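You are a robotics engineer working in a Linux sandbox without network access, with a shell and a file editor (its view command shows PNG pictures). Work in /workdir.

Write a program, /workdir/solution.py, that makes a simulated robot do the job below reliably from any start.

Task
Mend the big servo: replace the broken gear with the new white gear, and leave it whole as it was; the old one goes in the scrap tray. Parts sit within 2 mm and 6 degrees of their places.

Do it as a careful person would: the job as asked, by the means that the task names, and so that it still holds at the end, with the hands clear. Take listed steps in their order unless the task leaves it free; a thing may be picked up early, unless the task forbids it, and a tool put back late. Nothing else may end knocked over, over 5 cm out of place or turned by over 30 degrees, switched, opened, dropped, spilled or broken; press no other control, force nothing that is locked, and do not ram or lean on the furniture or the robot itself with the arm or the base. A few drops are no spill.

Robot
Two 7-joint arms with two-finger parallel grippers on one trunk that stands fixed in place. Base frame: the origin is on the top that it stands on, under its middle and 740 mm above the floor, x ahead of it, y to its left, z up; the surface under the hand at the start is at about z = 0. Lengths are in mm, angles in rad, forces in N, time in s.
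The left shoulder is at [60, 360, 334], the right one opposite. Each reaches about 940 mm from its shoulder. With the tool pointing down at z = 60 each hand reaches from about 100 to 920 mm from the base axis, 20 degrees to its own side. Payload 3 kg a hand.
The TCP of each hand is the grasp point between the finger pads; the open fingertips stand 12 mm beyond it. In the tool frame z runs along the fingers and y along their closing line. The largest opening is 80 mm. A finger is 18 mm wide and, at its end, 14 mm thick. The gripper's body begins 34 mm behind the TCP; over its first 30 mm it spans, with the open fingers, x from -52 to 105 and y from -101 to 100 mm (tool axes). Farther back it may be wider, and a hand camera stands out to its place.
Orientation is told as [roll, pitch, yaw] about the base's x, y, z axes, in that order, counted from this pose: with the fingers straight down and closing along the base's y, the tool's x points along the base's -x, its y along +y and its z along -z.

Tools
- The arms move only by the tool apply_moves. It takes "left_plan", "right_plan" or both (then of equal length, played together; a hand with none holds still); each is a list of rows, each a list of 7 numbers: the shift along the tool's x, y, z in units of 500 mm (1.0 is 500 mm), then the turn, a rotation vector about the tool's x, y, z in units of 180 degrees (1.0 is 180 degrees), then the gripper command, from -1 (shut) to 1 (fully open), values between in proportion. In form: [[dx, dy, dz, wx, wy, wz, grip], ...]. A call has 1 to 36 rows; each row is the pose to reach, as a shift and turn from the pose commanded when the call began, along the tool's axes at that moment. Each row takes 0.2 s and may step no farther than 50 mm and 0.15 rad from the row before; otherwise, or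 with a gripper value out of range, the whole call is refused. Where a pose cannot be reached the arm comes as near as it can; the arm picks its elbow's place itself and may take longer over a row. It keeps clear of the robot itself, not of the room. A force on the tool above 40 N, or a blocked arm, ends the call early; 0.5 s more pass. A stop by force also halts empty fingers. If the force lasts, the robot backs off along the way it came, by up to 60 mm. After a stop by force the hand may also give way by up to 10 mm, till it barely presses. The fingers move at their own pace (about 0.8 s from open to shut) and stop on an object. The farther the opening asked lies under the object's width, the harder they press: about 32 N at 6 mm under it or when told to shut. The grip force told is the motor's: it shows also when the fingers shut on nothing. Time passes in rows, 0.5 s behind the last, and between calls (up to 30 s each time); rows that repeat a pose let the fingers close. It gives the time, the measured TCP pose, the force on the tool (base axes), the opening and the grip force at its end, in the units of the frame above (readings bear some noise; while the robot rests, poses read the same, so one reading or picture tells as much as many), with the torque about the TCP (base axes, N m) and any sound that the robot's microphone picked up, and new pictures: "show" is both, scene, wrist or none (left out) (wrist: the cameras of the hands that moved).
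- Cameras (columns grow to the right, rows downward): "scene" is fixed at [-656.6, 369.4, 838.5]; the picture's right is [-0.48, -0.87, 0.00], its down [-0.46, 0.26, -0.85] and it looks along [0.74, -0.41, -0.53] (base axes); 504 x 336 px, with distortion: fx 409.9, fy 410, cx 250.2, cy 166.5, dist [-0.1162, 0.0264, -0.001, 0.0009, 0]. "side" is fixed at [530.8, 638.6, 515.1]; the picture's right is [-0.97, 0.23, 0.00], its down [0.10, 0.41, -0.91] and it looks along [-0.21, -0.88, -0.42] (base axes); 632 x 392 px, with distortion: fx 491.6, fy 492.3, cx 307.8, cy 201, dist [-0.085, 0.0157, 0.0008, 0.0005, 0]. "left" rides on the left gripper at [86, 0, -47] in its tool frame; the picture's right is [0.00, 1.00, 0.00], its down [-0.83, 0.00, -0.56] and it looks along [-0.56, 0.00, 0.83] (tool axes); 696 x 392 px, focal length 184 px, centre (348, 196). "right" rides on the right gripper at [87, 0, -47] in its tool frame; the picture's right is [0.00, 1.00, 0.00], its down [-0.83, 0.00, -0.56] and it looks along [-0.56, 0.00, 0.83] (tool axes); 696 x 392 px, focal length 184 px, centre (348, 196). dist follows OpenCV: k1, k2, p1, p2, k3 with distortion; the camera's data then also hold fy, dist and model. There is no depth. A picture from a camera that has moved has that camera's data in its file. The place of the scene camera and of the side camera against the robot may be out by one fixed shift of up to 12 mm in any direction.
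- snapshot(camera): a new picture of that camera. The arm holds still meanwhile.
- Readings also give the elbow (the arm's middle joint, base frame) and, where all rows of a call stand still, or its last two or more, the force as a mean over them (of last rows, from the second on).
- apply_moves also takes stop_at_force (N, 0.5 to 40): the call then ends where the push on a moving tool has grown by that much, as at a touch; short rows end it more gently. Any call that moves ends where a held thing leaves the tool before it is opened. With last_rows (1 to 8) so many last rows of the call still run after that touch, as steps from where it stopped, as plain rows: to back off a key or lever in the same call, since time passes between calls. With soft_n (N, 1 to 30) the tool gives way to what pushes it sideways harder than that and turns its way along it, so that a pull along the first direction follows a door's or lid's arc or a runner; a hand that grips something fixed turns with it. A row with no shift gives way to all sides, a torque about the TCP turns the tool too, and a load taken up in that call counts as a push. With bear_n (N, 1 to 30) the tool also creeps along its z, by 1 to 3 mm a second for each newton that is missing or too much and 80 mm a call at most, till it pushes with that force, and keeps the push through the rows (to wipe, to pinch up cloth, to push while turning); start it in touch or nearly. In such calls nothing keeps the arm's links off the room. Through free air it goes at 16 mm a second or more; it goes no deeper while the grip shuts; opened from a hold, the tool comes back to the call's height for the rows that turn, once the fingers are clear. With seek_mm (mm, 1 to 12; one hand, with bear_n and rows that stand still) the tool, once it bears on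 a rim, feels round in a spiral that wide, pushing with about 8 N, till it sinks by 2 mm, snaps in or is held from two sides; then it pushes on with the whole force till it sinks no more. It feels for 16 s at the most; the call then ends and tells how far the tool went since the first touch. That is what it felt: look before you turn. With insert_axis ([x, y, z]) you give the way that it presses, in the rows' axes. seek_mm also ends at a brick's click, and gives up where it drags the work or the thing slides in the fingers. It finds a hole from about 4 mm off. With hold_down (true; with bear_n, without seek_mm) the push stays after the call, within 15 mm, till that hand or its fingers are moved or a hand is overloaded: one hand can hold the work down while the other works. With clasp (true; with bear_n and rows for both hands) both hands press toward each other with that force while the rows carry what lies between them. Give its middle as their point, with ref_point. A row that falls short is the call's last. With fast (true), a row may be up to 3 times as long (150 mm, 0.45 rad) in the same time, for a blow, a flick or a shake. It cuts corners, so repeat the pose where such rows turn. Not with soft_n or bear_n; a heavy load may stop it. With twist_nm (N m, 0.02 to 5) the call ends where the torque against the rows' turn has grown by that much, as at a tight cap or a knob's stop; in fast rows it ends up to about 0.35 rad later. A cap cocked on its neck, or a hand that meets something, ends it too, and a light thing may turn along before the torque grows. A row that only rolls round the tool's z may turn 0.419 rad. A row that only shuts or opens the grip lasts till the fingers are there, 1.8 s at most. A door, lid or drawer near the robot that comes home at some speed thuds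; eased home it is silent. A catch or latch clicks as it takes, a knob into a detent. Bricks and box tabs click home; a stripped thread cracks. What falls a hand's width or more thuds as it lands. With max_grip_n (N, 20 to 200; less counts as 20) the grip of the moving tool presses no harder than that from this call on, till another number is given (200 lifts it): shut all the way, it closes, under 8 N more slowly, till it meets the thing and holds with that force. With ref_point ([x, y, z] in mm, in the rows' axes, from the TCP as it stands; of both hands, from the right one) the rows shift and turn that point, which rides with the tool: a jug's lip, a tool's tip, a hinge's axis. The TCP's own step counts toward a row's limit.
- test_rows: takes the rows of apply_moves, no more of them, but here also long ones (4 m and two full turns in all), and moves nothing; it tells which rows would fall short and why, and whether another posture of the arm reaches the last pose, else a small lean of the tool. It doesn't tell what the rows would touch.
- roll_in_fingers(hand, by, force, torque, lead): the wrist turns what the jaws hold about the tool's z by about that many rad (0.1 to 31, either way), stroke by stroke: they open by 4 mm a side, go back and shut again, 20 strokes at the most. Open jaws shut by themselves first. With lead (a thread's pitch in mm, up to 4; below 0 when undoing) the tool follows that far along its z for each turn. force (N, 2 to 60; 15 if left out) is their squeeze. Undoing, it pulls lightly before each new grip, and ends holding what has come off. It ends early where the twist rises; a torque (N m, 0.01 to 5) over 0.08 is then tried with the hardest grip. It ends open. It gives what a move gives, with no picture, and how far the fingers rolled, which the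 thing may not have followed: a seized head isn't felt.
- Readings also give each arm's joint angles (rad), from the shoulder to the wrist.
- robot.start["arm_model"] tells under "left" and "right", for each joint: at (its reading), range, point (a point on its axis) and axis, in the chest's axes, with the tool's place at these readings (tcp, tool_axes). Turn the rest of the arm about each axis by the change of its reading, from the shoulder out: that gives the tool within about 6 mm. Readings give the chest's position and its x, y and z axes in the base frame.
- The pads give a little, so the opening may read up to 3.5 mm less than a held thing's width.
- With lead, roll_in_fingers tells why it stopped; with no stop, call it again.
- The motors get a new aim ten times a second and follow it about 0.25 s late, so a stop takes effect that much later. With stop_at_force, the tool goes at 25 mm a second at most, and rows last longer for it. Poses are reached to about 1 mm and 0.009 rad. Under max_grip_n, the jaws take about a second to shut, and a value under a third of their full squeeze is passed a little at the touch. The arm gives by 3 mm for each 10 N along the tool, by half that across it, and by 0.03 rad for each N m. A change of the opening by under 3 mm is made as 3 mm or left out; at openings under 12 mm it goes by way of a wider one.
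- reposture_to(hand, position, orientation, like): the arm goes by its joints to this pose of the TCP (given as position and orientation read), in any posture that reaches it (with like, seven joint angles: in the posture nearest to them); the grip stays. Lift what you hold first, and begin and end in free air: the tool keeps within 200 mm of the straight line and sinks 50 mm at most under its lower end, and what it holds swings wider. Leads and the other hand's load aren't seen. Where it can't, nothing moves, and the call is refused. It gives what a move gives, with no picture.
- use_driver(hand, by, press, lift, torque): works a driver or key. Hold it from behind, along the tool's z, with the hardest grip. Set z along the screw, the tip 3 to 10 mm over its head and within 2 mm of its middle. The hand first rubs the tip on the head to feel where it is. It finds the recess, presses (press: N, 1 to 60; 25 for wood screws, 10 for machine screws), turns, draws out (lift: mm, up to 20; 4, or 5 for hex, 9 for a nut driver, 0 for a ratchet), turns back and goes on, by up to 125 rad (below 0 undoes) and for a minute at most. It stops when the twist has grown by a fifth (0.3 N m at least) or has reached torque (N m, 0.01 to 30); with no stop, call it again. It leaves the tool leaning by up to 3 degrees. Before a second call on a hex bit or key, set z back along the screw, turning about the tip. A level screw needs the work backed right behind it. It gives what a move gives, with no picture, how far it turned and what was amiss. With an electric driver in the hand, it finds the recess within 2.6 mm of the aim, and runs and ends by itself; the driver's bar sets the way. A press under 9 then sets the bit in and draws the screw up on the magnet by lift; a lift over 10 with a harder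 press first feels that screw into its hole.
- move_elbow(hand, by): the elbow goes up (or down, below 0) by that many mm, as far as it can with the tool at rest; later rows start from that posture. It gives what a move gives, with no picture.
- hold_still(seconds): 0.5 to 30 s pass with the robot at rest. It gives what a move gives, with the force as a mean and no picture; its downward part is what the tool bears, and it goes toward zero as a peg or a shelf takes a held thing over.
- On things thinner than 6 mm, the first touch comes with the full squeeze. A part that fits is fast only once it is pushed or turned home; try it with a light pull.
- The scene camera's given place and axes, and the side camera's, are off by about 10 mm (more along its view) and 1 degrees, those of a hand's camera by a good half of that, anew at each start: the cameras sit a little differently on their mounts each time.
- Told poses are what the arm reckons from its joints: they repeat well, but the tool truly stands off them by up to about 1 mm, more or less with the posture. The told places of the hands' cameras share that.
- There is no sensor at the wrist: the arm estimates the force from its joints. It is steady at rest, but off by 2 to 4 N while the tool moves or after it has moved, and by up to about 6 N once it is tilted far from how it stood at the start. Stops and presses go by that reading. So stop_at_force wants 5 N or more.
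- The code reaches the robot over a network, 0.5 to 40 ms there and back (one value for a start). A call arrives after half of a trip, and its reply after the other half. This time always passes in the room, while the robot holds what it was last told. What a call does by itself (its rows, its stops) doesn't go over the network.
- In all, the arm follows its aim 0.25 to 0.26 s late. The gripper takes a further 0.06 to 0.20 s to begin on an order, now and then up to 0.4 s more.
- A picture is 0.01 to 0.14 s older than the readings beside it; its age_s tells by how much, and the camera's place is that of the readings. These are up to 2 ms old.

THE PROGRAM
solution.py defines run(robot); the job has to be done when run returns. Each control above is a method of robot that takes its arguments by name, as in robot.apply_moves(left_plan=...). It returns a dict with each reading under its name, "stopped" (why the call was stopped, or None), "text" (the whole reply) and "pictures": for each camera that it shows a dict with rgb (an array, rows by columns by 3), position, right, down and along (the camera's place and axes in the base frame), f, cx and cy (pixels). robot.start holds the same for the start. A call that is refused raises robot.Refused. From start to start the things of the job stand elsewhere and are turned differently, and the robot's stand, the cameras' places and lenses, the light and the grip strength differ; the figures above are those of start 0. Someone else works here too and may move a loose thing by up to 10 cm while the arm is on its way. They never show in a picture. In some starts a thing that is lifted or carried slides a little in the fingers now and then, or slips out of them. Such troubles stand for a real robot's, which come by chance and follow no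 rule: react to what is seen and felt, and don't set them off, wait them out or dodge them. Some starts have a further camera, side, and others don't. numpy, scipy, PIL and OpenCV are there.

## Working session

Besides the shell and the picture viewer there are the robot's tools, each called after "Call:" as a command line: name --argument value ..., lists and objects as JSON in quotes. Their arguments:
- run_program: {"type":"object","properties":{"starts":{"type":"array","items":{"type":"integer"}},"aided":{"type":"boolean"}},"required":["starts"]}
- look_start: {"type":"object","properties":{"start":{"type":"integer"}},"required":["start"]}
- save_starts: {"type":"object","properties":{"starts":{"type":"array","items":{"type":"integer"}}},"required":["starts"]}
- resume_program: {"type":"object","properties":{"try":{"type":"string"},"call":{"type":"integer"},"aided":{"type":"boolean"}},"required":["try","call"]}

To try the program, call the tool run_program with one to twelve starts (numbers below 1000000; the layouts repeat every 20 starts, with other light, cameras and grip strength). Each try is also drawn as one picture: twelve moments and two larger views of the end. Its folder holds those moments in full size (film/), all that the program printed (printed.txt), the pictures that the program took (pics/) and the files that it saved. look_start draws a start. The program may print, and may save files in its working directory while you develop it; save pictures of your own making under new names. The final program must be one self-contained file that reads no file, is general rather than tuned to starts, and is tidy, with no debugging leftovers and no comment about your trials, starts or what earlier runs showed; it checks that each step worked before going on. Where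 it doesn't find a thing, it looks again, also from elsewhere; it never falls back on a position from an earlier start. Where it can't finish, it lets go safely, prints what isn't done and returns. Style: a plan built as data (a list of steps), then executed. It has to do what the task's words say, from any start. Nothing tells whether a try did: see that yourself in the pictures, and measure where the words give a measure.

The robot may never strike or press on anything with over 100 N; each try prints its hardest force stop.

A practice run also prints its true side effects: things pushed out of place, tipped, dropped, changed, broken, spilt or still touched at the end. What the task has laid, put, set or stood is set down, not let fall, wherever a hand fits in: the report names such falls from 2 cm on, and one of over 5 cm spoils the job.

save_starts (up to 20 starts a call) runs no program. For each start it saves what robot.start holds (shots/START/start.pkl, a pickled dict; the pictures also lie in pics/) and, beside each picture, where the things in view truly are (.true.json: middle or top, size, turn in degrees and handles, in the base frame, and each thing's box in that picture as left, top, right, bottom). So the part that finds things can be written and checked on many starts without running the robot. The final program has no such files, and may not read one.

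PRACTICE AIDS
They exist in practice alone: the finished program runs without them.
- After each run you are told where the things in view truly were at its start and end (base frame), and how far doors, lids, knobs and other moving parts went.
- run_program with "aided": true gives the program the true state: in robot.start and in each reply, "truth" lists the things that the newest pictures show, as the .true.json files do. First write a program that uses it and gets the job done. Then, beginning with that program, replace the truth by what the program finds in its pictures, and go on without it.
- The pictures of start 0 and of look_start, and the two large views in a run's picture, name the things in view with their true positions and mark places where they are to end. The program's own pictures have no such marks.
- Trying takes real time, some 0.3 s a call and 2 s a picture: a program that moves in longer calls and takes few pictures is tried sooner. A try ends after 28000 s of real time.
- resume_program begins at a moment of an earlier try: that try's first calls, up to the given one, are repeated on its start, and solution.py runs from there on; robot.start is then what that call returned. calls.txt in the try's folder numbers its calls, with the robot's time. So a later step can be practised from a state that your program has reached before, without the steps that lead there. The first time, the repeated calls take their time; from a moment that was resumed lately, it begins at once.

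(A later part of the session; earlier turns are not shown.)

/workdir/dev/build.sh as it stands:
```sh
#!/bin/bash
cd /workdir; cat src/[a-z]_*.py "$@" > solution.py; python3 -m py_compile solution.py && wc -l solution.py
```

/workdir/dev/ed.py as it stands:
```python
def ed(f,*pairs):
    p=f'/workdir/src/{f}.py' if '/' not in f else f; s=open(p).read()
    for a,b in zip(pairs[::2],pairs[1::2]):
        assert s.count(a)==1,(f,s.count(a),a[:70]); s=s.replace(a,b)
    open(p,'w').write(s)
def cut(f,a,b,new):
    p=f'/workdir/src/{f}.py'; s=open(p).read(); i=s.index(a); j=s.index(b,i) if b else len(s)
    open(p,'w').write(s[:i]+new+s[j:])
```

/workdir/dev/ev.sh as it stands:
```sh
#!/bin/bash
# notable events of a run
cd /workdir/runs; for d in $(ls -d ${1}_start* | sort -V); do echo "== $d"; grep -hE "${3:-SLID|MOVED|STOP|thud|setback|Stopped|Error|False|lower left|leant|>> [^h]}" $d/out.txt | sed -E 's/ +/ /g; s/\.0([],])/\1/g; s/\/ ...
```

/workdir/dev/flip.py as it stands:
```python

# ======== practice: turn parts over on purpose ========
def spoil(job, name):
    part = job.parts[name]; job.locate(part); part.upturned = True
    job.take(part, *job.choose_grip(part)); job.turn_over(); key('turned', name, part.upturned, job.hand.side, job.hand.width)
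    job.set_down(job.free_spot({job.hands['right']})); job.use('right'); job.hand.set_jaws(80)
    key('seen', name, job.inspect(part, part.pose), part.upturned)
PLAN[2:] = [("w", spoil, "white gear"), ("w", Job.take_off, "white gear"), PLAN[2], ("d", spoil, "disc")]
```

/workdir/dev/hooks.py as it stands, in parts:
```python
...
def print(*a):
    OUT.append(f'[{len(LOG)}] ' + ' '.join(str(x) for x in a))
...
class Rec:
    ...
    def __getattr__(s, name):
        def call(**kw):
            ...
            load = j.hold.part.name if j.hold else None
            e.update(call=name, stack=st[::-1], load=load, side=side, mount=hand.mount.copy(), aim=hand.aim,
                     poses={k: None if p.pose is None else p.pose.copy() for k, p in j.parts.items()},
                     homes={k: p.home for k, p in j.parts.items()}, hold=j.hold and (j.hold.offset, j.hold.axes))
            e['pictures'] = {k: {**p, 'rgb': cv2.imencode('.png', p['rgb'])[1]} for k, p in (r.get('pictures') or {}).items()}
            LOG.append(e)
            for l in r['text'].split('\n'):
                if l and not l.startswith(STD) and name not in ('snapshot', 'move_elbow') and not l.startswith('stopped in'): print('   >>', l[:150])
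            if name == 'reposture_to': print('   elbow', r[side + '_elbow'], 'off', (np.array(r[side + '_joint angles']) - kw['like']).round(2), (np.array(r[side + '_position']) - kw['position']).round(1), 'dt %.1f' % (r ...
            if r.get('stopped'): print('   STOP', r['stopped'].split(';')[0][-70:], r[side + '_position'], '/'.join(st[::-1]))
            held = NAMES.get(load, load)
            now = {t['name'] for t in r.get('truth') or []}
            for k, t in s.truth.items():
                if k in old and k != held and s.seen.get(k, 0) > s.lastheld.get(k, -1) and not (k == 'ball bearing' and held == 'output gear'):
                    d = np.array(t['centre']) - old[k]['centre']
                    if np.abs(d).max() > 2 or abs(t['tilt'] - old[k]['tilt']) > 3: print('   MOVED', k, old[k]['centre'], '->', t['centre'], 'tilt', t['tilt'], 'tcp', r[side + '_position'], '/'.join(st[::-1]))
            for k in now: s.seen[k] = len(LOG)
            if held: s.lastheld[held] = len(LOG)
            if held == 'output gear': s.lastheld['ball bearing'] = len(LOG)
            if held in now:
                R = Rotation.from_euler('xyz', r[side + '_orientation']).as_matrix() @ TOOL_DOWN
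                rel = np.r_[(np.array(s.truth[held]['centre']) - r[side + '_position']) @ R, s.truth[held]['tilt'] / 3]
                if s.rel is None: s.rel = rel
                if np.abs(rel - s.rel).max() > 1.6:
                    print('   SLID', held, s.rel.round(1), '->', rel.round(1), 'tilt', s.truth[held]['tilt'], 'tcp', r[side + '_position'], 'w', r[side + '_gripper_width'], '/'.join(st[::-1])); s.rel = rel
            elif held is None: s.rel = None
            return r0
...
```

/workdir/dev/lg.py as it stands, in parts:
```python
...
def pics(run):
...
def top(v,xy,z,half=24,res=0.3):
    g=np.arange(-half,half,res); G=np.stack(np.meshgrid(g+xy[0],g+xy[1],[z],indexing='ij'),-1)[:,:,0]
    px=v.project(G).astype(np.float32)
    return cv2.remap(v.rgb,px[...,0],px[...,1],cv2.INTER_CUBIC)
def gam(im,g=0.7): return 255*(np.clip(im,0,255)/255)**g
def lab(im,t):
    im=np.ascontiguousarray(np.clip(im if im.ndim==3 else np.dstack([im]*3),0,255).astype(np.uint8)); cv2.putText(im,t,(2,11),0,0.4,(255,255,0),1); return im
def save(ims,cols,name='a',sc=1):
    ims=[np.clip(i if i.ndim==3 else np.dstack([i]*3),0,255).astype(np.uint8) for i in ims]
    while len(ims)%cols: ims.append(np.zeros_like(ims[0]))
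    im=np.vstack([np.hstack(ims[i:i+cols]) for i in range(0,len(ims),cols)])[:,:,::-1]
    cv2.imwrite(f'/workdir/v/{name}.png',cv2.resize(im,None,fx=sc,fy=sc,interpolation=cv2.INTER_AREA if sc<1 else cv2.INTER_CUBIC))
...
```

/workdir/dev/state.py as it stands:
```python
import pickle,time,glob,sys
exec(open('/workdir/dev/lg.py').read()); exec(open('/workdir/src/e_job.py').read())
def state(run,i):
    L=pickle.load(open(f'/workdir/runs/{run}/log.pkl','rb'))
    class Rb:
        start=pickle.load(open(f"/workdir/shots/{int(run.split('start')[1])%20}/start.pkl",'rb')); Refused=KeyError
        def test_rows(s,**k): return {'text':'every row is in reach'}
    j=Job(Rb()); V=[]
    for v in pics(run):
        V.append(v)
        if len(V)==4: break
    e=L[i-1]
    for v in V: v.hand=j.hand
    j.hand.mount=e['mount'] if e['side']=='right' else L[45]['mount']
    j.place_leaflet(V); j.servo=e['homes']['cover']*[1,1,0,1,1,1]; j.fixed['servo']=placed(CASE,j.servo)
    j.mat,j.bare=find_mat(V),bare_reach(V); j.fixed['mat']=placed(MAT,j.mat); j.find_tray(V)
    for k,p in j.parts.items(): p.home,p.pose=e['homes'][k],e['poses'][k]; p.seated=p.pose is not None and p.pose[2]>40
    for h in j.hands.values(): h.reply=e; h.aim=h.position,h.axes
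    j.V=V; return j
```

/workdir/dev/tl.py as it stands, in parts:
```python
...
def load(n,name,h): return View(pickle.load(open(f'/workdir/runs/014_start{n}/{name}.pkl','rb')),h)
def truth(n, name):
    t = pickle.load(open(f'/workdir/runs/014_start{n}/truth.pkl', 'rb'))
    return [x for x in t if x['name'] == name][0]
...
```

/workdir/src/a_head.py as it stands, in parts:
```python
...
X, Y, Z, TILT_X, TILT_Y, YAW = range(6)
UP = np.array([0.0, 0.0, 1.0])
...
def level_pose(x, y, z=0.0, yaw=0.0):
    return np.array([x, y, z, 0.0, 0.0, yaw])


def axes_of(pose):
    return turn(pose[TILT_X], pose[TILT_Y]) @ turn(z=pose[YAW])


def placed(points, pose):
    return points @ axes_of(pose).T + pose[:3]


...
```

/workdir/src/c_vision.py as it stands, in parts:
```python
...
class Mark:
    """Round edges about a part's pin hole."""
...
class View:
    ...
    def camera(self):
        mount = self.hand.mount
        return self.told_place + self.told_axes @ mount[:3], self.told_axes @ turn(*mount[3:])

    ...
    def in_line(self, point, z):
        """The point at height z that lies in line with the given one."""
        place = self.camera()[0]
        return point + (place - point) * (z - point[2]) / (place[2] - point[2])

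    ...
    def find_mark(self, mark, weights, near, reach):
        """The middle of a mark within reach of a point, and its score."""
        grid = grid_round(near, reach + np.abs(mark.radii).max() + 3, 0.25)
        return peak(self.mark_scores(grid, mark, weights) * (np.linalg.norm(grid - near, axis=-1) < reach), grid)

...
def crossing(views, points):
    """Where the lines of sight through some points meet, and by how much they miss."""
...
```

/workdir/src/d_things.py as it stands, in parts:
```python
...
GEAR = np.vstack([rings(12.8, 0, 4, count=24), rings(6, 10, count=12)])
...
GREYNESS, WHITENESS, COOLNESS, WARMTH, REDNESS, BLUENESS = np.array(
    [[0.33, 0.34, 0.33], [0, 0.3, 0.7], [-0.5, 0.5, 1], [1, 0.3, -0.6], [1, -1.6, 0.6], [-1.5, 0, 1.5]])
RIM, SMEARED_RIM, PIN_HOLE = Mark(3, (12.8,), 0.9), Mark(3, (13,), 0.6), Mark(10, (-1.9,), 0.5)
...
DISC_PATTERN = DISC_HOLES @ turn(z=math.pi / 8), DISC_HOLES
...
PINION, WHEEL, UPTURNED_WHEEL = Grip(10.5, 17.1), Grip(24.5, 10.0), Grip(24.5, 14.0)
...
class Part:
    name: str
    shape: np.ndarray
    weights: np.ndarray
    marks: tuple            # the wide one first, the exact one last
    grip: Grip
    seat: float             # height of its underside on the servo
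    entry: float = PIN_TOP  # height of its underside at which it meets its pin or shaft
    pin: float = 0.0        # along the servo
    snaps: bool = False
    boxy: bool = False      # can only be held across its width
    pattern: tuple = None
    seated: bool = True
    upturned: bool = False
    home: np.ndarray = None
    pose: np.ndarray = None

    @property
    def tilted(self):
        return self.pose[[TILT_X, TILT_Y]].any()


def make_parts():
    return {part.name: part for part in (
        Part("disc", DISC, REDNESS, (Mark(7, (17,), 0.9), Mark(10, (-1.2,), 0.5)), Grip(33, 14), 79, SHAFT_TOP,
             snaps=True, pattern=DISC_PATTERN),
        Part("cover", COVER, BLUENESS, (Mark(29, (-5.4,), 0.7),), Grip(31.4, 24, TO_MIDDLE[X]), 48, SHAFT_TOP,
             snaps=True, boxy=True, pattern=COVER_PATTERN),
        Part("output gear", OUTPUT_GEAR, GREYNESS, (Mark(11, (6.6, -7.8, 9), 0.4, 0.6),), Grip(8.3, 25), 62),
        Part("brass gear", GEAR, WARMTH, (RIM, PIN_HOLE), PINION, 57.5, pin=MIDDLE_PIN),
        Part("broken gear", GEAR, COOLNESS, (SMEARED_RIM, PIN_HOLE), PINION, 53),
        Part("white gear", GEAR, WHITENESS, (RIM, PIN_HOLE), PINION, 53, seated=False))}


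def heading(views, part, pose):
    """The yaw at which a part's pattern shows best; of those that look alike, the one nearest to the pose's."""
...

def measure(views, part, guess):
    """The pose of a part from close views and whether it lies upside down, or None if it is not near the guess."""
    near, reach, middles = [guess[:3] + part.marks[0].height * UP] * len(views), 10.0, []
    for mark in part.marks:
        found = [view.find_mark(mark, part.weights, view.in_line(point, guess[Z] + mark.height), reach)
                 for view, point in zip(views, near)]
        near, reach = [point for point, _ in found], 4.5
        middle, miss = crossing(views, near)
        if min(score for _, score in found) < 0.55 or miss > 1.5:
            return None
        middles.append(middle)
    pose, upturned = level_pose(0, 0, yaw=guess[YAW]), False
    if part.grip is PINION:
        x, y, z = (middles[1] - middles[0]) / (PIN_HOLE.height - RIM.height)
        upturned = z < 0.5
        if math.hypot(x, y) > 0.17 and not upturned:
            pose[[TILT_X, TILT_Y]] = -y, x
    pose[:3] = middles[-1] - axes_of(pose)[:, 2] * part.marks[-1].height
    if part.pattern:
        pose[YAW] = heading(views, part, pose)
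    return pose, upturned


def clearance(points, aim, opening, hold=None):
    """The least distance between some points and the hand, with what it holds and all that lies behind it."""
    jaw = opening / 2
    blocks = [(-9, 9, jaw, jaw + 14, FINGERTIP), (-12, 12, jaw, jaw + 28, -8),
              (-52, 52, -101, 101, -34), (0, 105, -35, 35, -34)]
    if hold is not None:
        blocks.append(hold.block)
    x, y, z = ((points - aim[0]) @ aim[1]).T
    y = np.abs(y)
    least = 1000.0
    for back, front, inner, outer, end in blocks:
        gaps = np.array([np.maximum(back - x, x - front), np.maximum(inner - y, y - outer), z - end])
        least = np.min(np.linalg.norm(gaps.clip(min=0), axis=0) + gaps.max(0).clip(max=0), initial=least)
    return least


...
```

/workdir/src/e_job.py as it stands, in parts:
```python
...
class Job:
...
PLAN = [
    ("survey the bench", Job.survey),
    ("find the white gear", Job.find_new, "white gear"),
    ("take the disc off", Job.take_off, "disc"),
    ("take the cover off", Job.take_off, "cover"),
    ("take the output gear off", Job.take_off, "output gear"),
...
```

```bash
cd /workdir; python3 - <<'EOF'
exec(open('dev/ed.py').read())
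cut('d_things','def measure(views','def clearance(','''def middles_of(views, marks, weights, guess):
    """The middle of each mark, from close views; none if one of them does not show near the guess."""
    near, reach, middles = [guess[:3] + marks[0].height * UP] * len(views), 10.0, []
    for mark in marks:
        found = [view.find_mark(mark, weights, view.in_line(point, guess[Z] + mark.height), reach)
                 for view, point in zip(views, near)]
        near, reach = [point for point, _ in found], 4.5
        middle, miss = crossing(views, near)
        if min(score for _, score in found) < 0.55 or miss > 1.5:
            return []
        middles.append(middle)
    return middles


def measure(views, part, guess):
    """The pose of a part from close views and whether it lies upside down, or None if it is not near the guess."""
    underside = middles_of(views, part.underside, part.weights, guess) if part.underside else []
    middles = underside or middles_of(views, part.marks, part.weights, guess)
    if not middles or middles[-1][Z] < part.marks[-1].height - 6:
        return None
    pose, upturned = level_pose(0, 0, yaw=guess[YAW]), bool(underside)
    if part.grip is PINION:
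        x, y, z = (middles[1] - middles[0]) / (PIN_HOLE.height - RIM.height)
        upturned = z < 0.5
        if math.hypot(x, y) > 0.17 and not upturned:
            pose[[TILT_X, TILT_Y]] = -y, x
    pose[:3] = middles[-1] - axes_of(pose)[:, 2] * part.marks[-1].height
    if part.pattern:
        pose[YAW] = heading(views, part, pose)
    return pose, upturned


''')
ed('d_things','''    pattern: tuple = None
''','''    pattern: tuple = None
    underside: tuple = None     # marks that show only when it lies upside down
''','''snaps=True, pattern=DISC_PATTERN),''','''snaps=True, pattern=DISC_PATTERN, underside=(Mark(3, (17,), 0.9), Mark(10, (-3.7,), 0.4))),''')
EOF
cat > dev/q16.py <<'EOF'
exec(open('dev/lg.py').read())
P=make_parts(); p=P['disc']
V=[v for v in pics('030_start101') if v.i in (324,326)]
c=np.array(V[0].truth['servo disc']['centre'])
for w in (REDNESS,GREYNESS,np.array([1,0,0])):
  for rr in ((-3.3,),(-3.7,),(-4.1,),(-4.5,),(-4.1,6.5),(-4.1,7),(-4.1,7.5)):
    m=Mark(10,rr,0.4); f=[v.find_mark(m,w,np.r_[c[:2],10],4.5) for v in V]
    print(w,rr,[round(s,2) for _,s in f],np.round(crossing(V,[a for a,_ in f])[0],1))
print(measure(V,p,level_pose(*c[:2])))
S=[]
for d in sorted(glob.glob('runs/02[567]_start*')):
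  for v in pics(d[5:]):
    t=v.truth.get('servo disc')
    if 'inspect' in v.stack and t and t['foot_top_z'][0]<10 and np.linalg.norm(v.camera()[0][:2]-t['centre'][:2])<45:
        S.append([v.find_mark(Mark(10,rr,0.4),REDNESS,np.r_[t['centre'][:2],10],4.5)[1] for rr in ((-3.7,),(-4.1,),(-4.1,7))])
print(len(S),np.max(S,0))
EOF
python3 dev/q16.py
```

```text
[ 1.  -1.6  0.6] (-3.3,) [np.float64(0.9), np.float64(0.99)] [391.3  67.2  10.6]
[ 1.  -1.6  0.6] (-3.7,) [np.float64(0.97), np.float64(1.0)] [391.3  67.   10.4]
[ 1.  -1.6  0.6] (-4.1,) [np.float64(0.97), np.float64(1.0)] [391.3  66.7  10.2]
[ 1.  -1.6  0.6] (-4.5,) [np.float64(0.94), np.float64(0.97)] [391.3  66.6  10.3]
[ 1.  -1.6  0.6] (-4.1, 6.5) [np.float64(0.84), np.float64(0.87)] [391.4  66.5  10.3]
[ 1.  -1.6  0.6] (-4.1, 7) [np.float64(0.84), np.float64(0.9)] [391.3  66.5  10.2]
[ 1.  -1.6  0.6] (-4.1, 7.5) [np.float64(0.69), np.float64(0.82)] [391.2  66.6  10.3]
[0.33 0.34 0.33] (-3.3,) [np.float64(0.94), np.float64(0.88)] [391.4  66.7   9.9]
[0.33 0.34 0.33] (-3.7,) [np.float64(1.03), np.float64(1.0)] [391.4  66.8  10. ]
[0.33 0.34 0.33] (-4.1,) [np.float64(1.0), np.float64(1.03)] [391.4  66.9  10.1]
[0.33 0.34 0.33] (-4.5,) [np.float64(0.86), np.float64(0.98)] [391.6  67.2  10.3]
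[0.33 0.34 0.33] (-4.1, 6.5) [np.float64(0.84), np.float64(0.86)] [391.7  66.8  10. ]
[0.33 0.34 0.33] (-4.1, 7) [np.float64(0.93), np.float64(0.94)] [391.6  66.5   9.8]
[0.33 0.34 0.33] (-4.1, 7.5) [np.float64(0.75), np.float64(0.75)] [391.5  66.3   9.6]
[1 0 0] (-3.3,) [np.float64(0.97), np.float64(0.98)] [391.3  66.9  10.2]
[1 0 0] (-3.7,) [np.float64(1.03), np.float64(1.03)] [391.4  66.7   9.9]
[1 0 0] (-4.1,) [np.float64(1.02), np.float64(1.04)] [391.4  66.8  10. ]
[1 0 0] (-4.5,) [np.float64(0.92), np.float64(1.0)] [391.5  66.8  10.1]
[1 0 0] (-4.1, 6.5) [np.float64(0.86), np.float64(0.9)] [391.6  66.7  10.1]
[1 0 0] (-4.1, 7) [np.float64(0.94), np.float64(0.96)] [391.5  66.4   9.8]
[1 0 0] (-4.1, 7.5) [np.float64(0.77), np.float64(0.8)] [391.4  66.1   9.6]
(array([ 3.91225757e+02,  6.70641229e+01,  5.49043469e-01,  0.00000000e+00,
        0.00000000e+00, -3.52465792e-01]), True)
83 [0.59961858 0.57257728 0.30918938]
```

```bash
cd /workdir; python3 - <<'EOF'
exec(open('dev/ed.py').read())
ed('d_things','Mark(10, (-3.7,), 0.4)','Mark(10, (-4.1, 7), 0.4)')
ed('dev/hooks.py',"            if held in now:\n","            if 'turn_over' in st: s.rel = None\n            elif held in now:\n",
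"            if name == 'reposture_to': print(","            if name == 'reposture_to' and 0: print(")
ed('dev/flip.py','''PLAN[2:] = [("w", spoil, "white gear"), ("w", Job.take_off, "white gear"), PLAN[2], ("d", spoil, "disc")]''',
'''PLAN[2:6] = [("w", spoil, "white gear"), PLAN[2], ("d", spoil, "disc"), *PLAN[3:6], ("b", spoil, "brass gear")]''')
EOF
dev/build.sh dev/hooks.py dev/flip.py
```

```text
1393 solution.py
```

Call:
run_program --starts '[102,107,110,113]' --aided true

```text
start 102: the program ran to its end; ended at 1299 s after 1119 calls; force stops 0; side effects: none; picture: runs/031_start102/film.png
truly, at the start (base frame, mm): white gear middle [196.0, 133.0, 16.0], turned -105.0 degrees; gear cover middle [203.0, 0.0, 63.0], turned -90.0 degrees; servo disc middle [203.0, -17.0, 84.0], turned -90.0 degrees; scrap tray top [296.0, 29.0, 4.0], turned -60.0 degrees; servo leaflet middle [520.0, -20.0, 133.0], turned -75.0 degrees; number six rib middle [437.0, 433.0, 18.0], turned -180.0 degrees; number three rib middle [404.0, 426.0, 18.0], turned 180.0 degrees; number eight rib middle [371.0, 437.0, 18.0], turned -180.0 degrees; number one rib middle [338.0, 421.0, 18.0], turned 180.0 degrees; scrap tray middle [296.0, 29.0, 10.0], turned -60.0 degrees
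truly, at the end (base frame, mm): white gear middle [203.0, -17.0, 58.0], turned 176.0 degrees; gear cover middle [203.0, 0.0, 63.0], turned -90.0 degrees; servo disc middle [203.0, -17.0, 84.0], turned -45.0 degrees; broken gear middle [303.0, 33.0, 9.0], turned 29.0 degrees; scrap tray top [296.0, 29.0, 4.0], turned -60.0 degrees
calls 935 cpu 15 setbacks 3 | [935] The servo is mended.

start 107: the program ran to its end; ended at 1303 s after 1125 calls; force stops 0; side effects: none; picture: runs/031_start107/film.png
truly, at the start (base frame, mm): white gear middle [232.0, 224.0, 15.0], turned -97.0 degrees; gear cover middle [253.0, 50.0, 63.0], turned -90.0 degrees; servo disc middle [253.0, 33.0, 84.0], turned -90.0 degrees; scrap tray top [289.0, -88.0, 4.0], turned 107.0 degrees; servo leaflet middle [527.0, -9.0, 133.0], turned -87.0 degrees; number three rib middle [454.0, 476.0, 18.0], turned 180.0 degrees; number six rib middle [487.0, 483.0, 18.0], turned -180.0 degrees; number one rib middle [388.0, 471.0, 18.0], turned 180.0 degrees; number eight rib middle [421.0, 487.0, 18.0], turned -180.0 degrees; number five rib middle [355.0, 480.0, 18.0], turned -180.0 degrees; number nine rib middle [322.0, 489.0, 18.0], turned -180.0 degrees; number two rib middle [289.0, 474.0, 18.0], turned -180.0 degrees; number seven rib middle [256.0, 485.0, 18.0], turned -180.0 degrees
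truly, at the end (base frame, mm): white gear middle [253.0, 33.0, 58.0], turned -59.0 degrees; gear cover middle [253.0, 50.0, 63.0], turned -90.0 degrees; servo disc middle [253.0, 33.0, 84.0], turned -179.0 degrees; broken gear middle [289.0, -87.0, 9.0], turned 38.0 degrees; scrap tray top [289.0, -88.0, 4.0], turned 107.0 degrees
calls 943 cpu 18 setbacks 1 | [943] The servo is mended.

start 110: the program ran to its end; ended at 1119 s after 962 calls; force stops 1, the hardest at 40 N; side effects: none; picture: runs/031_start110/film.png
truly, at the start (base frame, mm): white gear middle [183.0, 217.0, 11.0], turned -105.0 degrees; gear cover middle [203.0, 50.0, 63.0], turned -90.0 degrees; servo disc middle [203.0, 33.0, 84.0], turned -90.0 degrees; scrap tray top [310.0, -43.0, 4.0], turned -68.0 degrees; servo leaflet middle [507.0, -69.0, 133.0], turned -96.0 degrees; number six rib middle [437.0, 483.0, 18.0], turned -180.0 degrees; number three rib middle [404.0, 476.0, 18.0], turned 180.0 degrees; number eight rib middle [371.0, 487.0, 18.0], turned -180.0 degrees; number one rib middle [338.0, 471.0, 18.0], turned 180.0 degrees; number five rib middle [305.0, 480.0, 18.0], turned -180.0 degrees; number nine rib middle [272.0, 489.0, 18.0], turned -180.0 degrees; number two rib middle [239.0, 474.0, 18.0], turned -180.0 degrees
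truly, at the end (base frame, mm): black gear middle [203.0, 52.0, 53.0], turned -91.0 degrees; white gear middle [203.0, 33.0, 58.0], turned -26.0 degrees; brass gear middle [203.0, 52.0, 63.0], turned -101.0 degrees; output gear middle [203.0, 33.0, 74.0], turned -87.0 degrees; ball bearing middle [203.0, 33.0, 70.0], turned -86.0 degrees; gear cover middle [319.0, -180.0, 15.0], turned -62.0 degrees; servo disc middle [380.0, 221.0, 5.0], turned -167.0 degrees; broken gear middle [318.0, -40.0, 9.0], turned -158.0 degrees; scrap tray top [310.0, -43.0, 4.0], turned -68.0 degrees; scrap tray middle [310.0, -43.0, 10.0], turned -68.0 degrees; servo leaflet middle [507.0, -69.0, 133.0], turned -96.0 degrees
calls 797 cpu 19 setbacks 2 | [797]    >> right hand out of reach, approached as far as the arm can: row 1 (row 1: joint 5, 6 at its end (1 is at the shoulder); short by 19.0 mm and 0.052 rad)

start 113: the program ran to its end; ended at 762 s after 699 calls; force stops 0; side effects: none; picture: runs/031_start113/film.png
truly, at the start (base frame, mm): white gear middle [233.0, 222.0, 15.0], turned -77.0 degrees; gear cover middle [253.0, 50.0, 63.0], turned -90.0 degrees; servo disc middle [253.0, 33.0, 84.0], turned -90.0 degrees; scrap tray top [188.0, -119.0, 4.0], turned -80.0 degrees; servo leaflet middle [534.0, 105.0, 133.0], turned -105.0 degrees; number six rib middle [487.0, 483.0, 18.0], turned -180.0 degrees; number three rib middle [454.0, 476.0, 18.0], turned 180.0 degrees
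truly, at the end (base frame, mm): black gear middle [253.0, 52.0, 53.0], turned -90.0 degrees; white gear middle [400.0, -199.0, 5.0], turned -50.0 degrees; brass gear middle [307.0, 1.0, 5.0], turned -137.0 degrees; output gear middle [140.0, 120.0, 12.0], turned -60.0 degrees; ball bearing middle [140.0, 120.0, 8.0], turned -60.0 degrees; gear cover middle [461.0, -280.0, 15.0], turned -90.0 degrees; servo disc middle [298.0, -97.0, 5.0], turned 151.0 degrees; broken gear middle [253.0, 33.0, 58.0], turned -90.0 degrees; scrap tray top [188.0, -119.0, 4.0], turned -80.0 degrees
calls 566 cpu 12 setbacks 9 | [562] Stopped: too many setbacks. Not done: b; put the broken gear in the tray; put the white gear on; put the brass gear back; put the output gear back; put the cover back; put the disc back; see that the broken gear is still in the tray; clear the hands
```

```bash
cd /workdir; dev/ev.sh 031 22 'SLID|MOVED|STOP|thud|setback|Stopped|Error|False [^lr]|lower left|leant|>> [^h]|turned|seen'
```

```text
== 031_start102
[59] MOVED white gear [196, 133, 16] -> [199, 135, 18] tilt 33 tcp [195.4, 134.8, 26.6] spoil/take/set_jaws
[59] setback: the fingers missed the white gear
[60] MOVED white gear [199, 135, 18] -> [199, 131, 15] tilt 21 tcp [195.1, 134.1, 26.3] recover/set_jaws
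[115] turned white gear False left 23.8
[133] seen white gear True True
[203] turned disc False left 33.0
[233] seen disc True True
[278] setback: the output gear slipped from the fingers
[361] setback: the brass gear slipped from the fingers
[417] turned brass gear False left 24.2
[435] seen brass gear True True
[798] lower left 1.4 [203.1 0.6 75.2] [ 1.8 -0.2 0.7]
== 031_start107
[85] turned white gear False left 23.0
[98] MOVED white gear [360, -184, 6] -> [360, -183, 5] tilt 180 tcp [359.7, -179.6, 49.5] spoil/set_down/let_go
[106] seen white gear True True
[185] turned disc False left 32.8
[207] seen disc True True
[354] turned brass gear False left 24.6
[378] seen brass gear True True
[478] SLID white gear [1. 0.3 4.5 0.3] -> [0.9 0.5 7.9 0. ] tilt 0 tcp [379.9, -239.4, 38.9] w 24.2 put_on/fetch/set_down
[690] SLID output gear [ 0.5 0.4 12.4 0. ] -> [ 0.9 -0.3 14.9 0. ] tilt 0 tcp [305.7, -17.1, 81.9] w 8.6 put_on
[705] lower left 1.9 [252.7 33.1 89. ] [1.6 1.4 1.8]
[761] lower left 1.7 [252.8 50. 74.7] [-1.3 1.5 1.7]
[780] MOVED servo disc [162, -39, 5] -> [111, -58, 5] tilt 180 tcp [167, -25.5, 64.4] put_on/fetch/take
[795] setback: the fingers missed the disc
[806] inspect disc False guess (161.7 -38.4 -0.5 | 0 0 197.7) true (111 -58 0 | 180 104)
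[901] SLID servo disc [-0.7 0.9 7.2 0.3] -> [-1.2 -0.8 7.9 0.3] tilt 1 tcp [227.9, 17, 116.9] w 32.8 put_on
== 031_start110
[62] STOP stopped in row 4 (right hand): the held thing left the tool [224.9, 167.8, 67.9] spoil/turn_over
[62] setback: the white gear slipped from the fingers
[69] inspect white gear False guess (224.9 168.0 0.0 | 0 0 82.2) true (201 199 4 | 19 -100)
[122] turned white gear False left 22.9
[139] inspect white gear False guess (341.1 99.7 0.7 | 0 0 -139.1) true (376 50 0 | 180 -15)
[139] seen white gear False False
[202] turned disc False left 32.8
[219] seen disc True True
[338] turned brass gear False left 24.4
[356] seen brass gear True True
[401] inspect white gear False guess (341.1 99.7 0.7 | 0 0 -139.1) true (376 50 0 | 180 -15)
[426] STOP e tool passed its limit at 40 N (the readings are from after the stop) [376.8, 50.5, 12.9] put_on/fetch/take/set_jaws
[426] setback: the fingers missed the white gear
[750] Stopped: there is no free spot for the cover. Not done: put the cover back; put the disc back; see that the broken gear is still in the tray; clear the hands
[797] >> right hand out of reach, approached as far as the arm can: row 1 (row 1: joint 5, 6 at its end (1 is at the shoulder); short by 19.0 mm and 0.052 rad)
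== 031_start113
[94] turned white gear False left 23.4
[99] STOP stopped in row 14 (left hand): the held thing left the tool [400, -200.6, 40.9] spoil/set_down
[99] SLID white gear [ 1.3 -1.5 2.7 53. ] -> [ 1.1 -5.1 35.9 0. ] tilt 0 tcp [400, -200.6, 40.9] w 0.0 spoil/set_down
[99] setback: the white gear slipped from the fingers
[128] setback: the fingers missed the white gear
[150] setback: the fingers missed the white gear
[208] turned white gear False left 24.3
[233] seen white gear True True
[314] turned disc False left 32.6
[339] seen disc True True
[444] >> heard: thud
[444] STOP stopped in row 2 (right hand): the held thing left the tool [305.1, -0.1, 219.9] spoil/turn_over/tip_to
[446] turned brass gear True right 0.0
[447] setback: the brass gear slipped from the fingers
[454] inspect brass gear False guess (340.0 -159.3 0.0 | 0 0 89.9) true (307 1 0 | 0 -137)
[475] lower left 6.9 [305.3 1.6 23.4] [-1.5 -1.9 0. ]
[475] setback: the fingers do not get round the brass gear
[493] lower left 7.2 [306.1 1.2 23.1] [0.4 0.4 0.9]
[493] setback: the fingers do not get round the brass gear
[516] lower left 6.4 [306. 0.8 23.1] [-2.8 0.9 2. ]
[516] setback: the fingers do not get round the brass gear
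[541] lower left 6.6 [305. 0.7 22.8] [-0.6 -0.4 3.8]
```

```bash
cd /workdir; f(){ awk -v a=$2 -v b=$3 '{n=substr($1,2,length($1)-2)+0} n>=a&&n<=b' runs/$1/out.txt | sed -E 's/ +/ /g' | cut -c1-190; }; echo 102; f 031_start102 258 300; f 031_start102 345 372; echo 110; f 031_start110 395 450;  f 031_start110 700 800 | uniq -c -f1 | head -30; echo 113; f 031_start113 99 150; f 031_start113 447 495
cat > dev/f.sh <<'EOF'
#!/bin/bash
awk -v a=$2 -v b=$3 '{n=substr($1,2,length($1)-2)+0} n>=a&&n<=b' /workdir/runs/$1/out.txt | sed -E 's/ +/ /g' | cut -c1-190 | uniq -f1 | head -${4:-40}
EOF
chmod +x dev/f.sh
```

```text
102
[260] let go (400.4 -317.4 0.4 | 0 0 90.2)
[260] take_off output gear
[277] took output gear right w 9.0 [ 0.2 0. 24.9]
[278] setback: the output gear slipped from the fingers
[285] inspect output gear True (279.7 -100.7 0.1 | 0 0 90.2) 
[361] setback: the brass gear slipped from the fingers
110
[395] inspect broken gear True (318.6 -39.6 3.6 | 0 0 21.7) true (318 -40 4 | 0 -158)
[395] put_on white gear
[401] inspect white gear False guess (341.1 99.7 0.7 | 0 0 -139.1) true (376 50 0 | 180 -15)
[409] inspect white gear True (376.5 50.1 -1.6 | 0 0 -139.1) true (376 50 0 | 180 -15)
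[426] STOP e tool passed its limit at 40 N (the readings are from after the stop) [376.8, 50.5, 12.9] put_on/fetch/take/set_jaws/play
[426] setback: the fingers missed the white gear
[435] inspect white gear True (376.8 50.2 -0.9 | 0 0 -139.1) true (376 51 0 | 180 -15)
      1 [710] took cover right w 31.6 [ 3.2 0. 31.4]
      1 [720] let go (328.1 -194.4 1.2 | 0 0 118.6)
      1 [728] inspect cover True (328.0 -194.5 0.7 | 0 0 118.3) true (328 -195 0 | 0 -62)
      1 [750] took cover right w 31.3 [-10.1 -0. 28.2]
      1 [750] Stopped: there is no free spot for the cover. Not done: put the cover back; put the disc back; see that the broken gear is still in the tray; clear the hands
      1 [788] let go (327.9 -194.3 -0.3 | 0 0 118.2)
      1 [797] >> right hand out of reach, approached as far as the arm can: row 1 (row 1: joint 5, 6 at its end (1 is at the shoulder); short by 19.0 mm and 0.052 rad)
113
[99] STOP stopped in row 14 (left hand): the held thing left the tool [400.0, -200.6, 40.9] spoil/set_down/go/travel/play
[99] SLID white gear [ 1.3 -1.5 2.7 53. ] -> [ 1.1 -5.1 35.9 0. ] tilt 0 tcp [400.0, -200.6, 40.9] w 0.0 spoil/set_down/go/travel/play
[99] setback: the white gear slipped from the fingers
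[113] inspect white gear True (394.3 -201.9 1.3 | 0 0 -56.3) true (395 -202 0 | 0 40)
[128] setback: the fingers missed the white gear
[135] inspect white gear True (395.2 -203.5 1.3 | 0 0 -56.3) true (396 -204 0 | 0 33)
[150] setback: the fingers missed the white gear
[447] setback: the brass gear slipped from the fingers
[454] inspect brass gear False guess (340.0 -159.3 0.0 | 0 0 89.9) true (307 1 0 | 0 -137)
[464] inspect brass gear True (306.0 0.8 1.0 | 0 0 89.9) true (307 1 0 | 0 -137)
[475] lower left 6.9 [305.3 1.6 23.4] [-1.5 -1.9 0. ]
[475] setback: the fingers do not get round the brass gear
[483] inspect brass gear True (306.0 0.8 0.5 | 0 0 89.9) true (307 1 0 | 0 -137)
[493] lower left 7.2 [306.1 1.2 23.1] [0.4 0.4 0.9]
[493] setback: the fingers do not get round the brass gear
```

```bash
cd /workdir; dev/f.sh 031_start110 655 712; cat > dev/q17.py <<'EOF'
exec(open('dev/state.py').read())
j=state('031_start113',475); L=pickle.load(open('runs/031_start113/log.pkl','rb'))
h=j.hand; print(h.position,L[474]['right_orientation'],h.width,j.servo)
for k,p in j.fixed.items(): print(k,round(clearance(p,h.aim,h.width),1))
for k,p in j.parts.items(): print(k,round(clearance(placed(p.shape,p.pose),h.aim,h.width),1),p.pose.round(1))
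for i in range(468,476): e=L[i-1]; print(i,e['right_position'],e['aim'][0].round(1),e['right_contact_force'],e['stack'][-3:])
ims=[v.rgb for v in pics('031_start113') if 460<v.i<470]
save([gam(i) for i in ims[:2]],2)
EOF
python3 dev/q17.py
```

```text
[656] inspect output gear True (340.1 -159.6 -0.4 | 0 0 -1.2) true (340 -160 0 | 0 179)
[671] took output gear right w 8.1 [ 0.1 0. 25. ]
[686] let go (203.4 33.0 62.0 | 0 0 90.1)
[689] mark [ 0.4 0.1 -0. ] 1.19
[689] sits output gear True true (203 33 62 | 0 -87)
[689] put_on cover
[693] inspect cover True (200.0 -117.2 1.2 | 0 0 90.2) true (200 -117 0 | 0 -90)
[710] took cover right w 31.6 [ 3.2 0. 31.4]
[305.3   1.6  23.4] [0.002, -0.248, 2.091] 36.2 [252.03735012  32.51802622   0.           0.           0.
   1.57426797]
robot 128.9
leaflet 5.3
servo 7.5
mat 97.4
tray 32.4
disc 26.2 [297.2 -97.5  -0.5   0.    0.   -2. ]
cover 169.3 [ 4.601e+02 -2.971e+02  3.000e-01  0.000e+00  0.000e+00  1.600e+00]
output gear 144.9 [140.  119.8  -0.    0.    0.    2.1]
brass gear 7.3 [306.    0.8   1.    0.    0.    1.6]
broken gear 8.1 [252.   32.5  53.    0.    0.    1.6]
white gear 101.6 [ 399.7 -198.8   -0.6    0.     0.    -1.1]
468 [305.9, 1.6, 29.8] [305.6   1.4  51.2] [-0.2, 1.0, 0.6] ['take', 'move', 'play']
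469 [305.8, 1.3, 29.0] [305.6   1.4  30.2] [-0.3, 0.6, 0.3] ['settle', 'move', 'play']
470 [305.7, 1.4, 28.0] [305.3   1.2  28.6] [-0.8, 0.1, 0.2] ['settle', 'move', 'play']
471 [305.7, 1.5, 25.8] [305.2   1.2  28. ] [-0.6, -0.8, -0.2] ['rise', 'move', 'play']
472 [305.7, 1.3, 23.5] [305.2   1.2  25.9] [-0.5, -0.5, -0.3] ['rise', 'move', 'play']
473 [305.9, 1.3, 23.2] [305.2   1.2  23.8] [-0.3, -1.1, 1.3] ['rise', 'move', 'play']
474 [305.9, 1.4, 23.1] [305.2   1.2  21.7] [0.6, -3.5, 5.2] ['rise', 'move', 'play']
475 [305.3, 1.6, 23.4] [305.2   1.2  20.7] [-1.5, -1.9, 0.0] ['rise', 'move', 'play']
```

View /workdir/v/a.png

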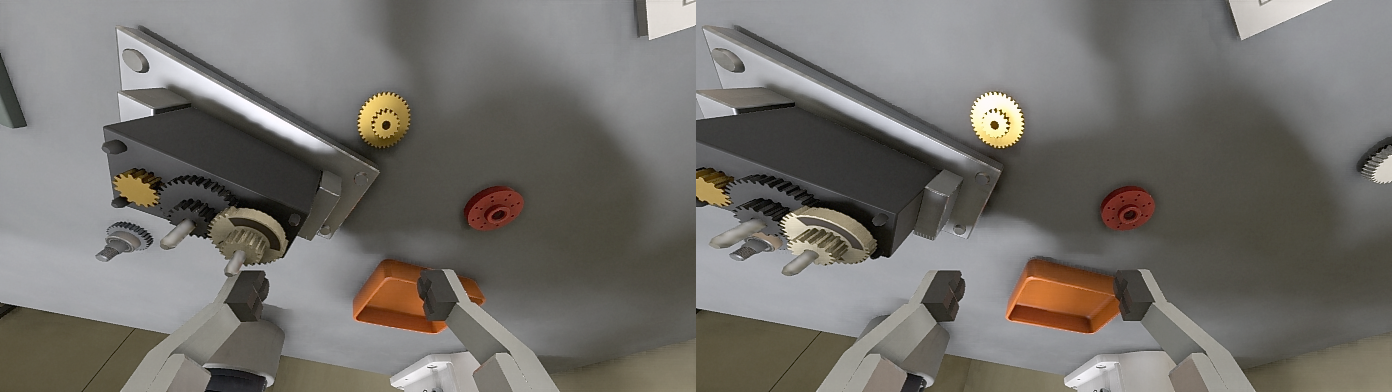

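```bash
cd /workdir; cat > dev/q17.py <<'EOF'
exec(open('dev/state.py').read())
j=state('031_start113',475); L=pickle.load(open('runs/031_start113/log.pkl','rb'))
h=j.hand
S={**j.fixed,'broken':placed(GEAR,j.parts['broken gear'].pose)}
for k in ('servo','leaflet','broken'):
    P=S[k]; c=np.array([clearance(p[None],h.aim,h.width) for p in P])
    for i in np.argsort(c)[:6]: print(k,P[i].round(0),((P[i]-h.aim[0])@h.aim[1]).round(0),c[i].round(1))
for i in (474,475,492,493,515,516,540,541): e=L[i-1]; print(i,e['right_position'],e['right_orientation'],e['right_contact_force'],e['right_torque'])
EOF
python3 dev/q17.py; ls runs/031_start113/film | head -20
```

```text
servo [280.  -5.   5.] [-2. 25. 19.] 7.5
servo [275.  -5.   5.] [-4. 30. 20.] 8.2
servo [280.   0.   5.] [-7. 22. 21.] 8.7
servo [269.  -5.   5.] [-7. 35. 21.] 9.3
servo [275.   0.   5.] [-9. 27. 21.] 9.4
servo [280.   6.   5.] [-11.  20.  22.] 10.2
leaflet [427.  -0.  41.] [  56. -105.  -33.] 5.3
leaflet [432.  -1.  52.] [  56. -108.  -44.] 8.5
leaflet [400. -80.  31.] [113. -42. -36.] 10.2
leaflet [395. -79.  21.] [112. -38. -26.] 11.4
leaflet [437.  -3.  62.] [  57. -112.  -54.] 12.0
leaflet [422.   1.  31.] [  55. -101.  -22.] 12.5
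broken [255.  27.  63.] [-56.  31. -27.] 8.1
broken [252.  27.  63.] [-56.  34. -27.] 8.6
broken [257.  30.  63.] [-56.  28. -27.] 8.7
broken [249.  27.  63.] [-58.  36. -26.] 10.3
broken [258.  33.  63.] [-59.  26. -26.] 10.3
broken [258.  21.  57.] [-48.  31. -23.] 11.4
474 [305.9, 1.4, 23.1] [0.003, -0.248, 2.091] [0.6, -3.5, 5.2] [-0.19, 0.1, 0.13]
475 [305.3, 1.6, 23.4] [0.002, -0.248, 2.091] [-1.5, -1.9, 0.0] [-0.06, -0.08, -0.04]
492 [306.0, 1.3, 22.9] [0.008, -0.251, 2.098] [-1.4, 0.1, 8.6] [-0.38, 0.35, 0.1]
493 [306.1, 1.2, 23.1] [0.003, -0.25, 2.098] [0.4, 0.4, 0.9] [-0.28, 0.06, 0.08]
515 [306.1, 0.9, 22.9] [0.007, -0.256, 2.091] [-3.7, 0.1, 9.8] [-0.36, 0.19, 0.13]
516 [306.0, 0.8, 23.1] [0.004, -0.255, 2.091] [-2.8, 0.9, 2.0] [-0.29, -0.06, 0.11]
540 [305.0, 0.8, 22.7] [0.007, -0.253, 2.098] [-1.3, -0.6, 9.0] [-0.23, 0.32, 0.11]
541 [305.0, 0.7, 22.8] [0.005, -0.251, 2.098] [-0.6, -0.4, 3.8] [-0.2, 0.15, 0.07]
00_0s.png
01_39s.png
02_63s.png
03_99s.png
04_142s.png
05_180s.png
06_251s.png
07_314s.png
08_434s.png
09_594s.png
10_661s.png
11_762s.png
```

```bash
cd /workdir; cat > dev/q17.py <<'EOF'
exec(open('dev/state.py').read())
L=pickle.load(open('runs/031_start113/log.pkl','rb'))
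for i in list(range(488,494))+list(range(536,542)): e=L[i-1]; print(i,e['right_position'],e['right_contact_force'],e['right_torque'])
V=[v for v in pics('031_start113') if 460<v.i<470][:2]
def tri(px):
    P=[]
    for v,p in zip(V,px):
        c,A=v.camera(); d=A@np.r_[(np.array(p)-v.centre)/v.focal,1]; P.append(c+d*(5-c[2])/d[2])
    return np.round(crossing(V,P)[0],1)
ims=[]
for z in (0,5,10):
  for v in V: ims.append(lab(gam(top(v,(265,10),z,45,0.3)),str(z)))
save(ims,4)
EOF
python3 dev/q17.py
```

```text
488 [305.8, 1.5, 27.7] [0.2, 0.6, -0.4] [-0.24, 0.1, 0.03]
489 [306.1, 1.5, 25.2] [0.7, 0.8, -0.6] [-0.34, 0.16, 0.02]
490 [305.9, 1.1, 23.1] [0.6, 1.0, -0.3] [-0.3, 0.07, 0.07]
491 [306.0, 1.2, 23.0] [-0.6, 0.5, 5.5] [-0.36, 0.26, 0.1]
492 [306.0, 1.3, 22.9] [-1.4, 0.1, 8.6] [-0.38, 0.35, 0.1]
493 [306.1, 1.2, 23.1] [0.4, 0.4, 0.9] [-0.28, 0.06, 0.08]
536 [305.0, 0.3, 28.7] [-1.0, -0.5, -0.6] [-0.12, -0.01, -0.17]
537 [304.6, 0.5, 26.4] [-1.1, -0.5, -1.0] [-0.12, -0.04, 0.0]
538 [304.7, 0.7, 23.8] [-0.6, -0.5, -0.8] [0.0, -0.01, 0.08]
539 [304.9, 0.7, 22.9] [-0.1, -0.9, 3.0] [-0.11, 0.2, 0.07]
540 [305.0, 0.8, 22.7] [-1.3, -0.6, 9.0] [-0.23, 0.32, 0.11]
541 [305.0, 0.7, 22.8] [-0.6, -0.4, 3.8] [-0.2, 0.15, 0.07]
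```

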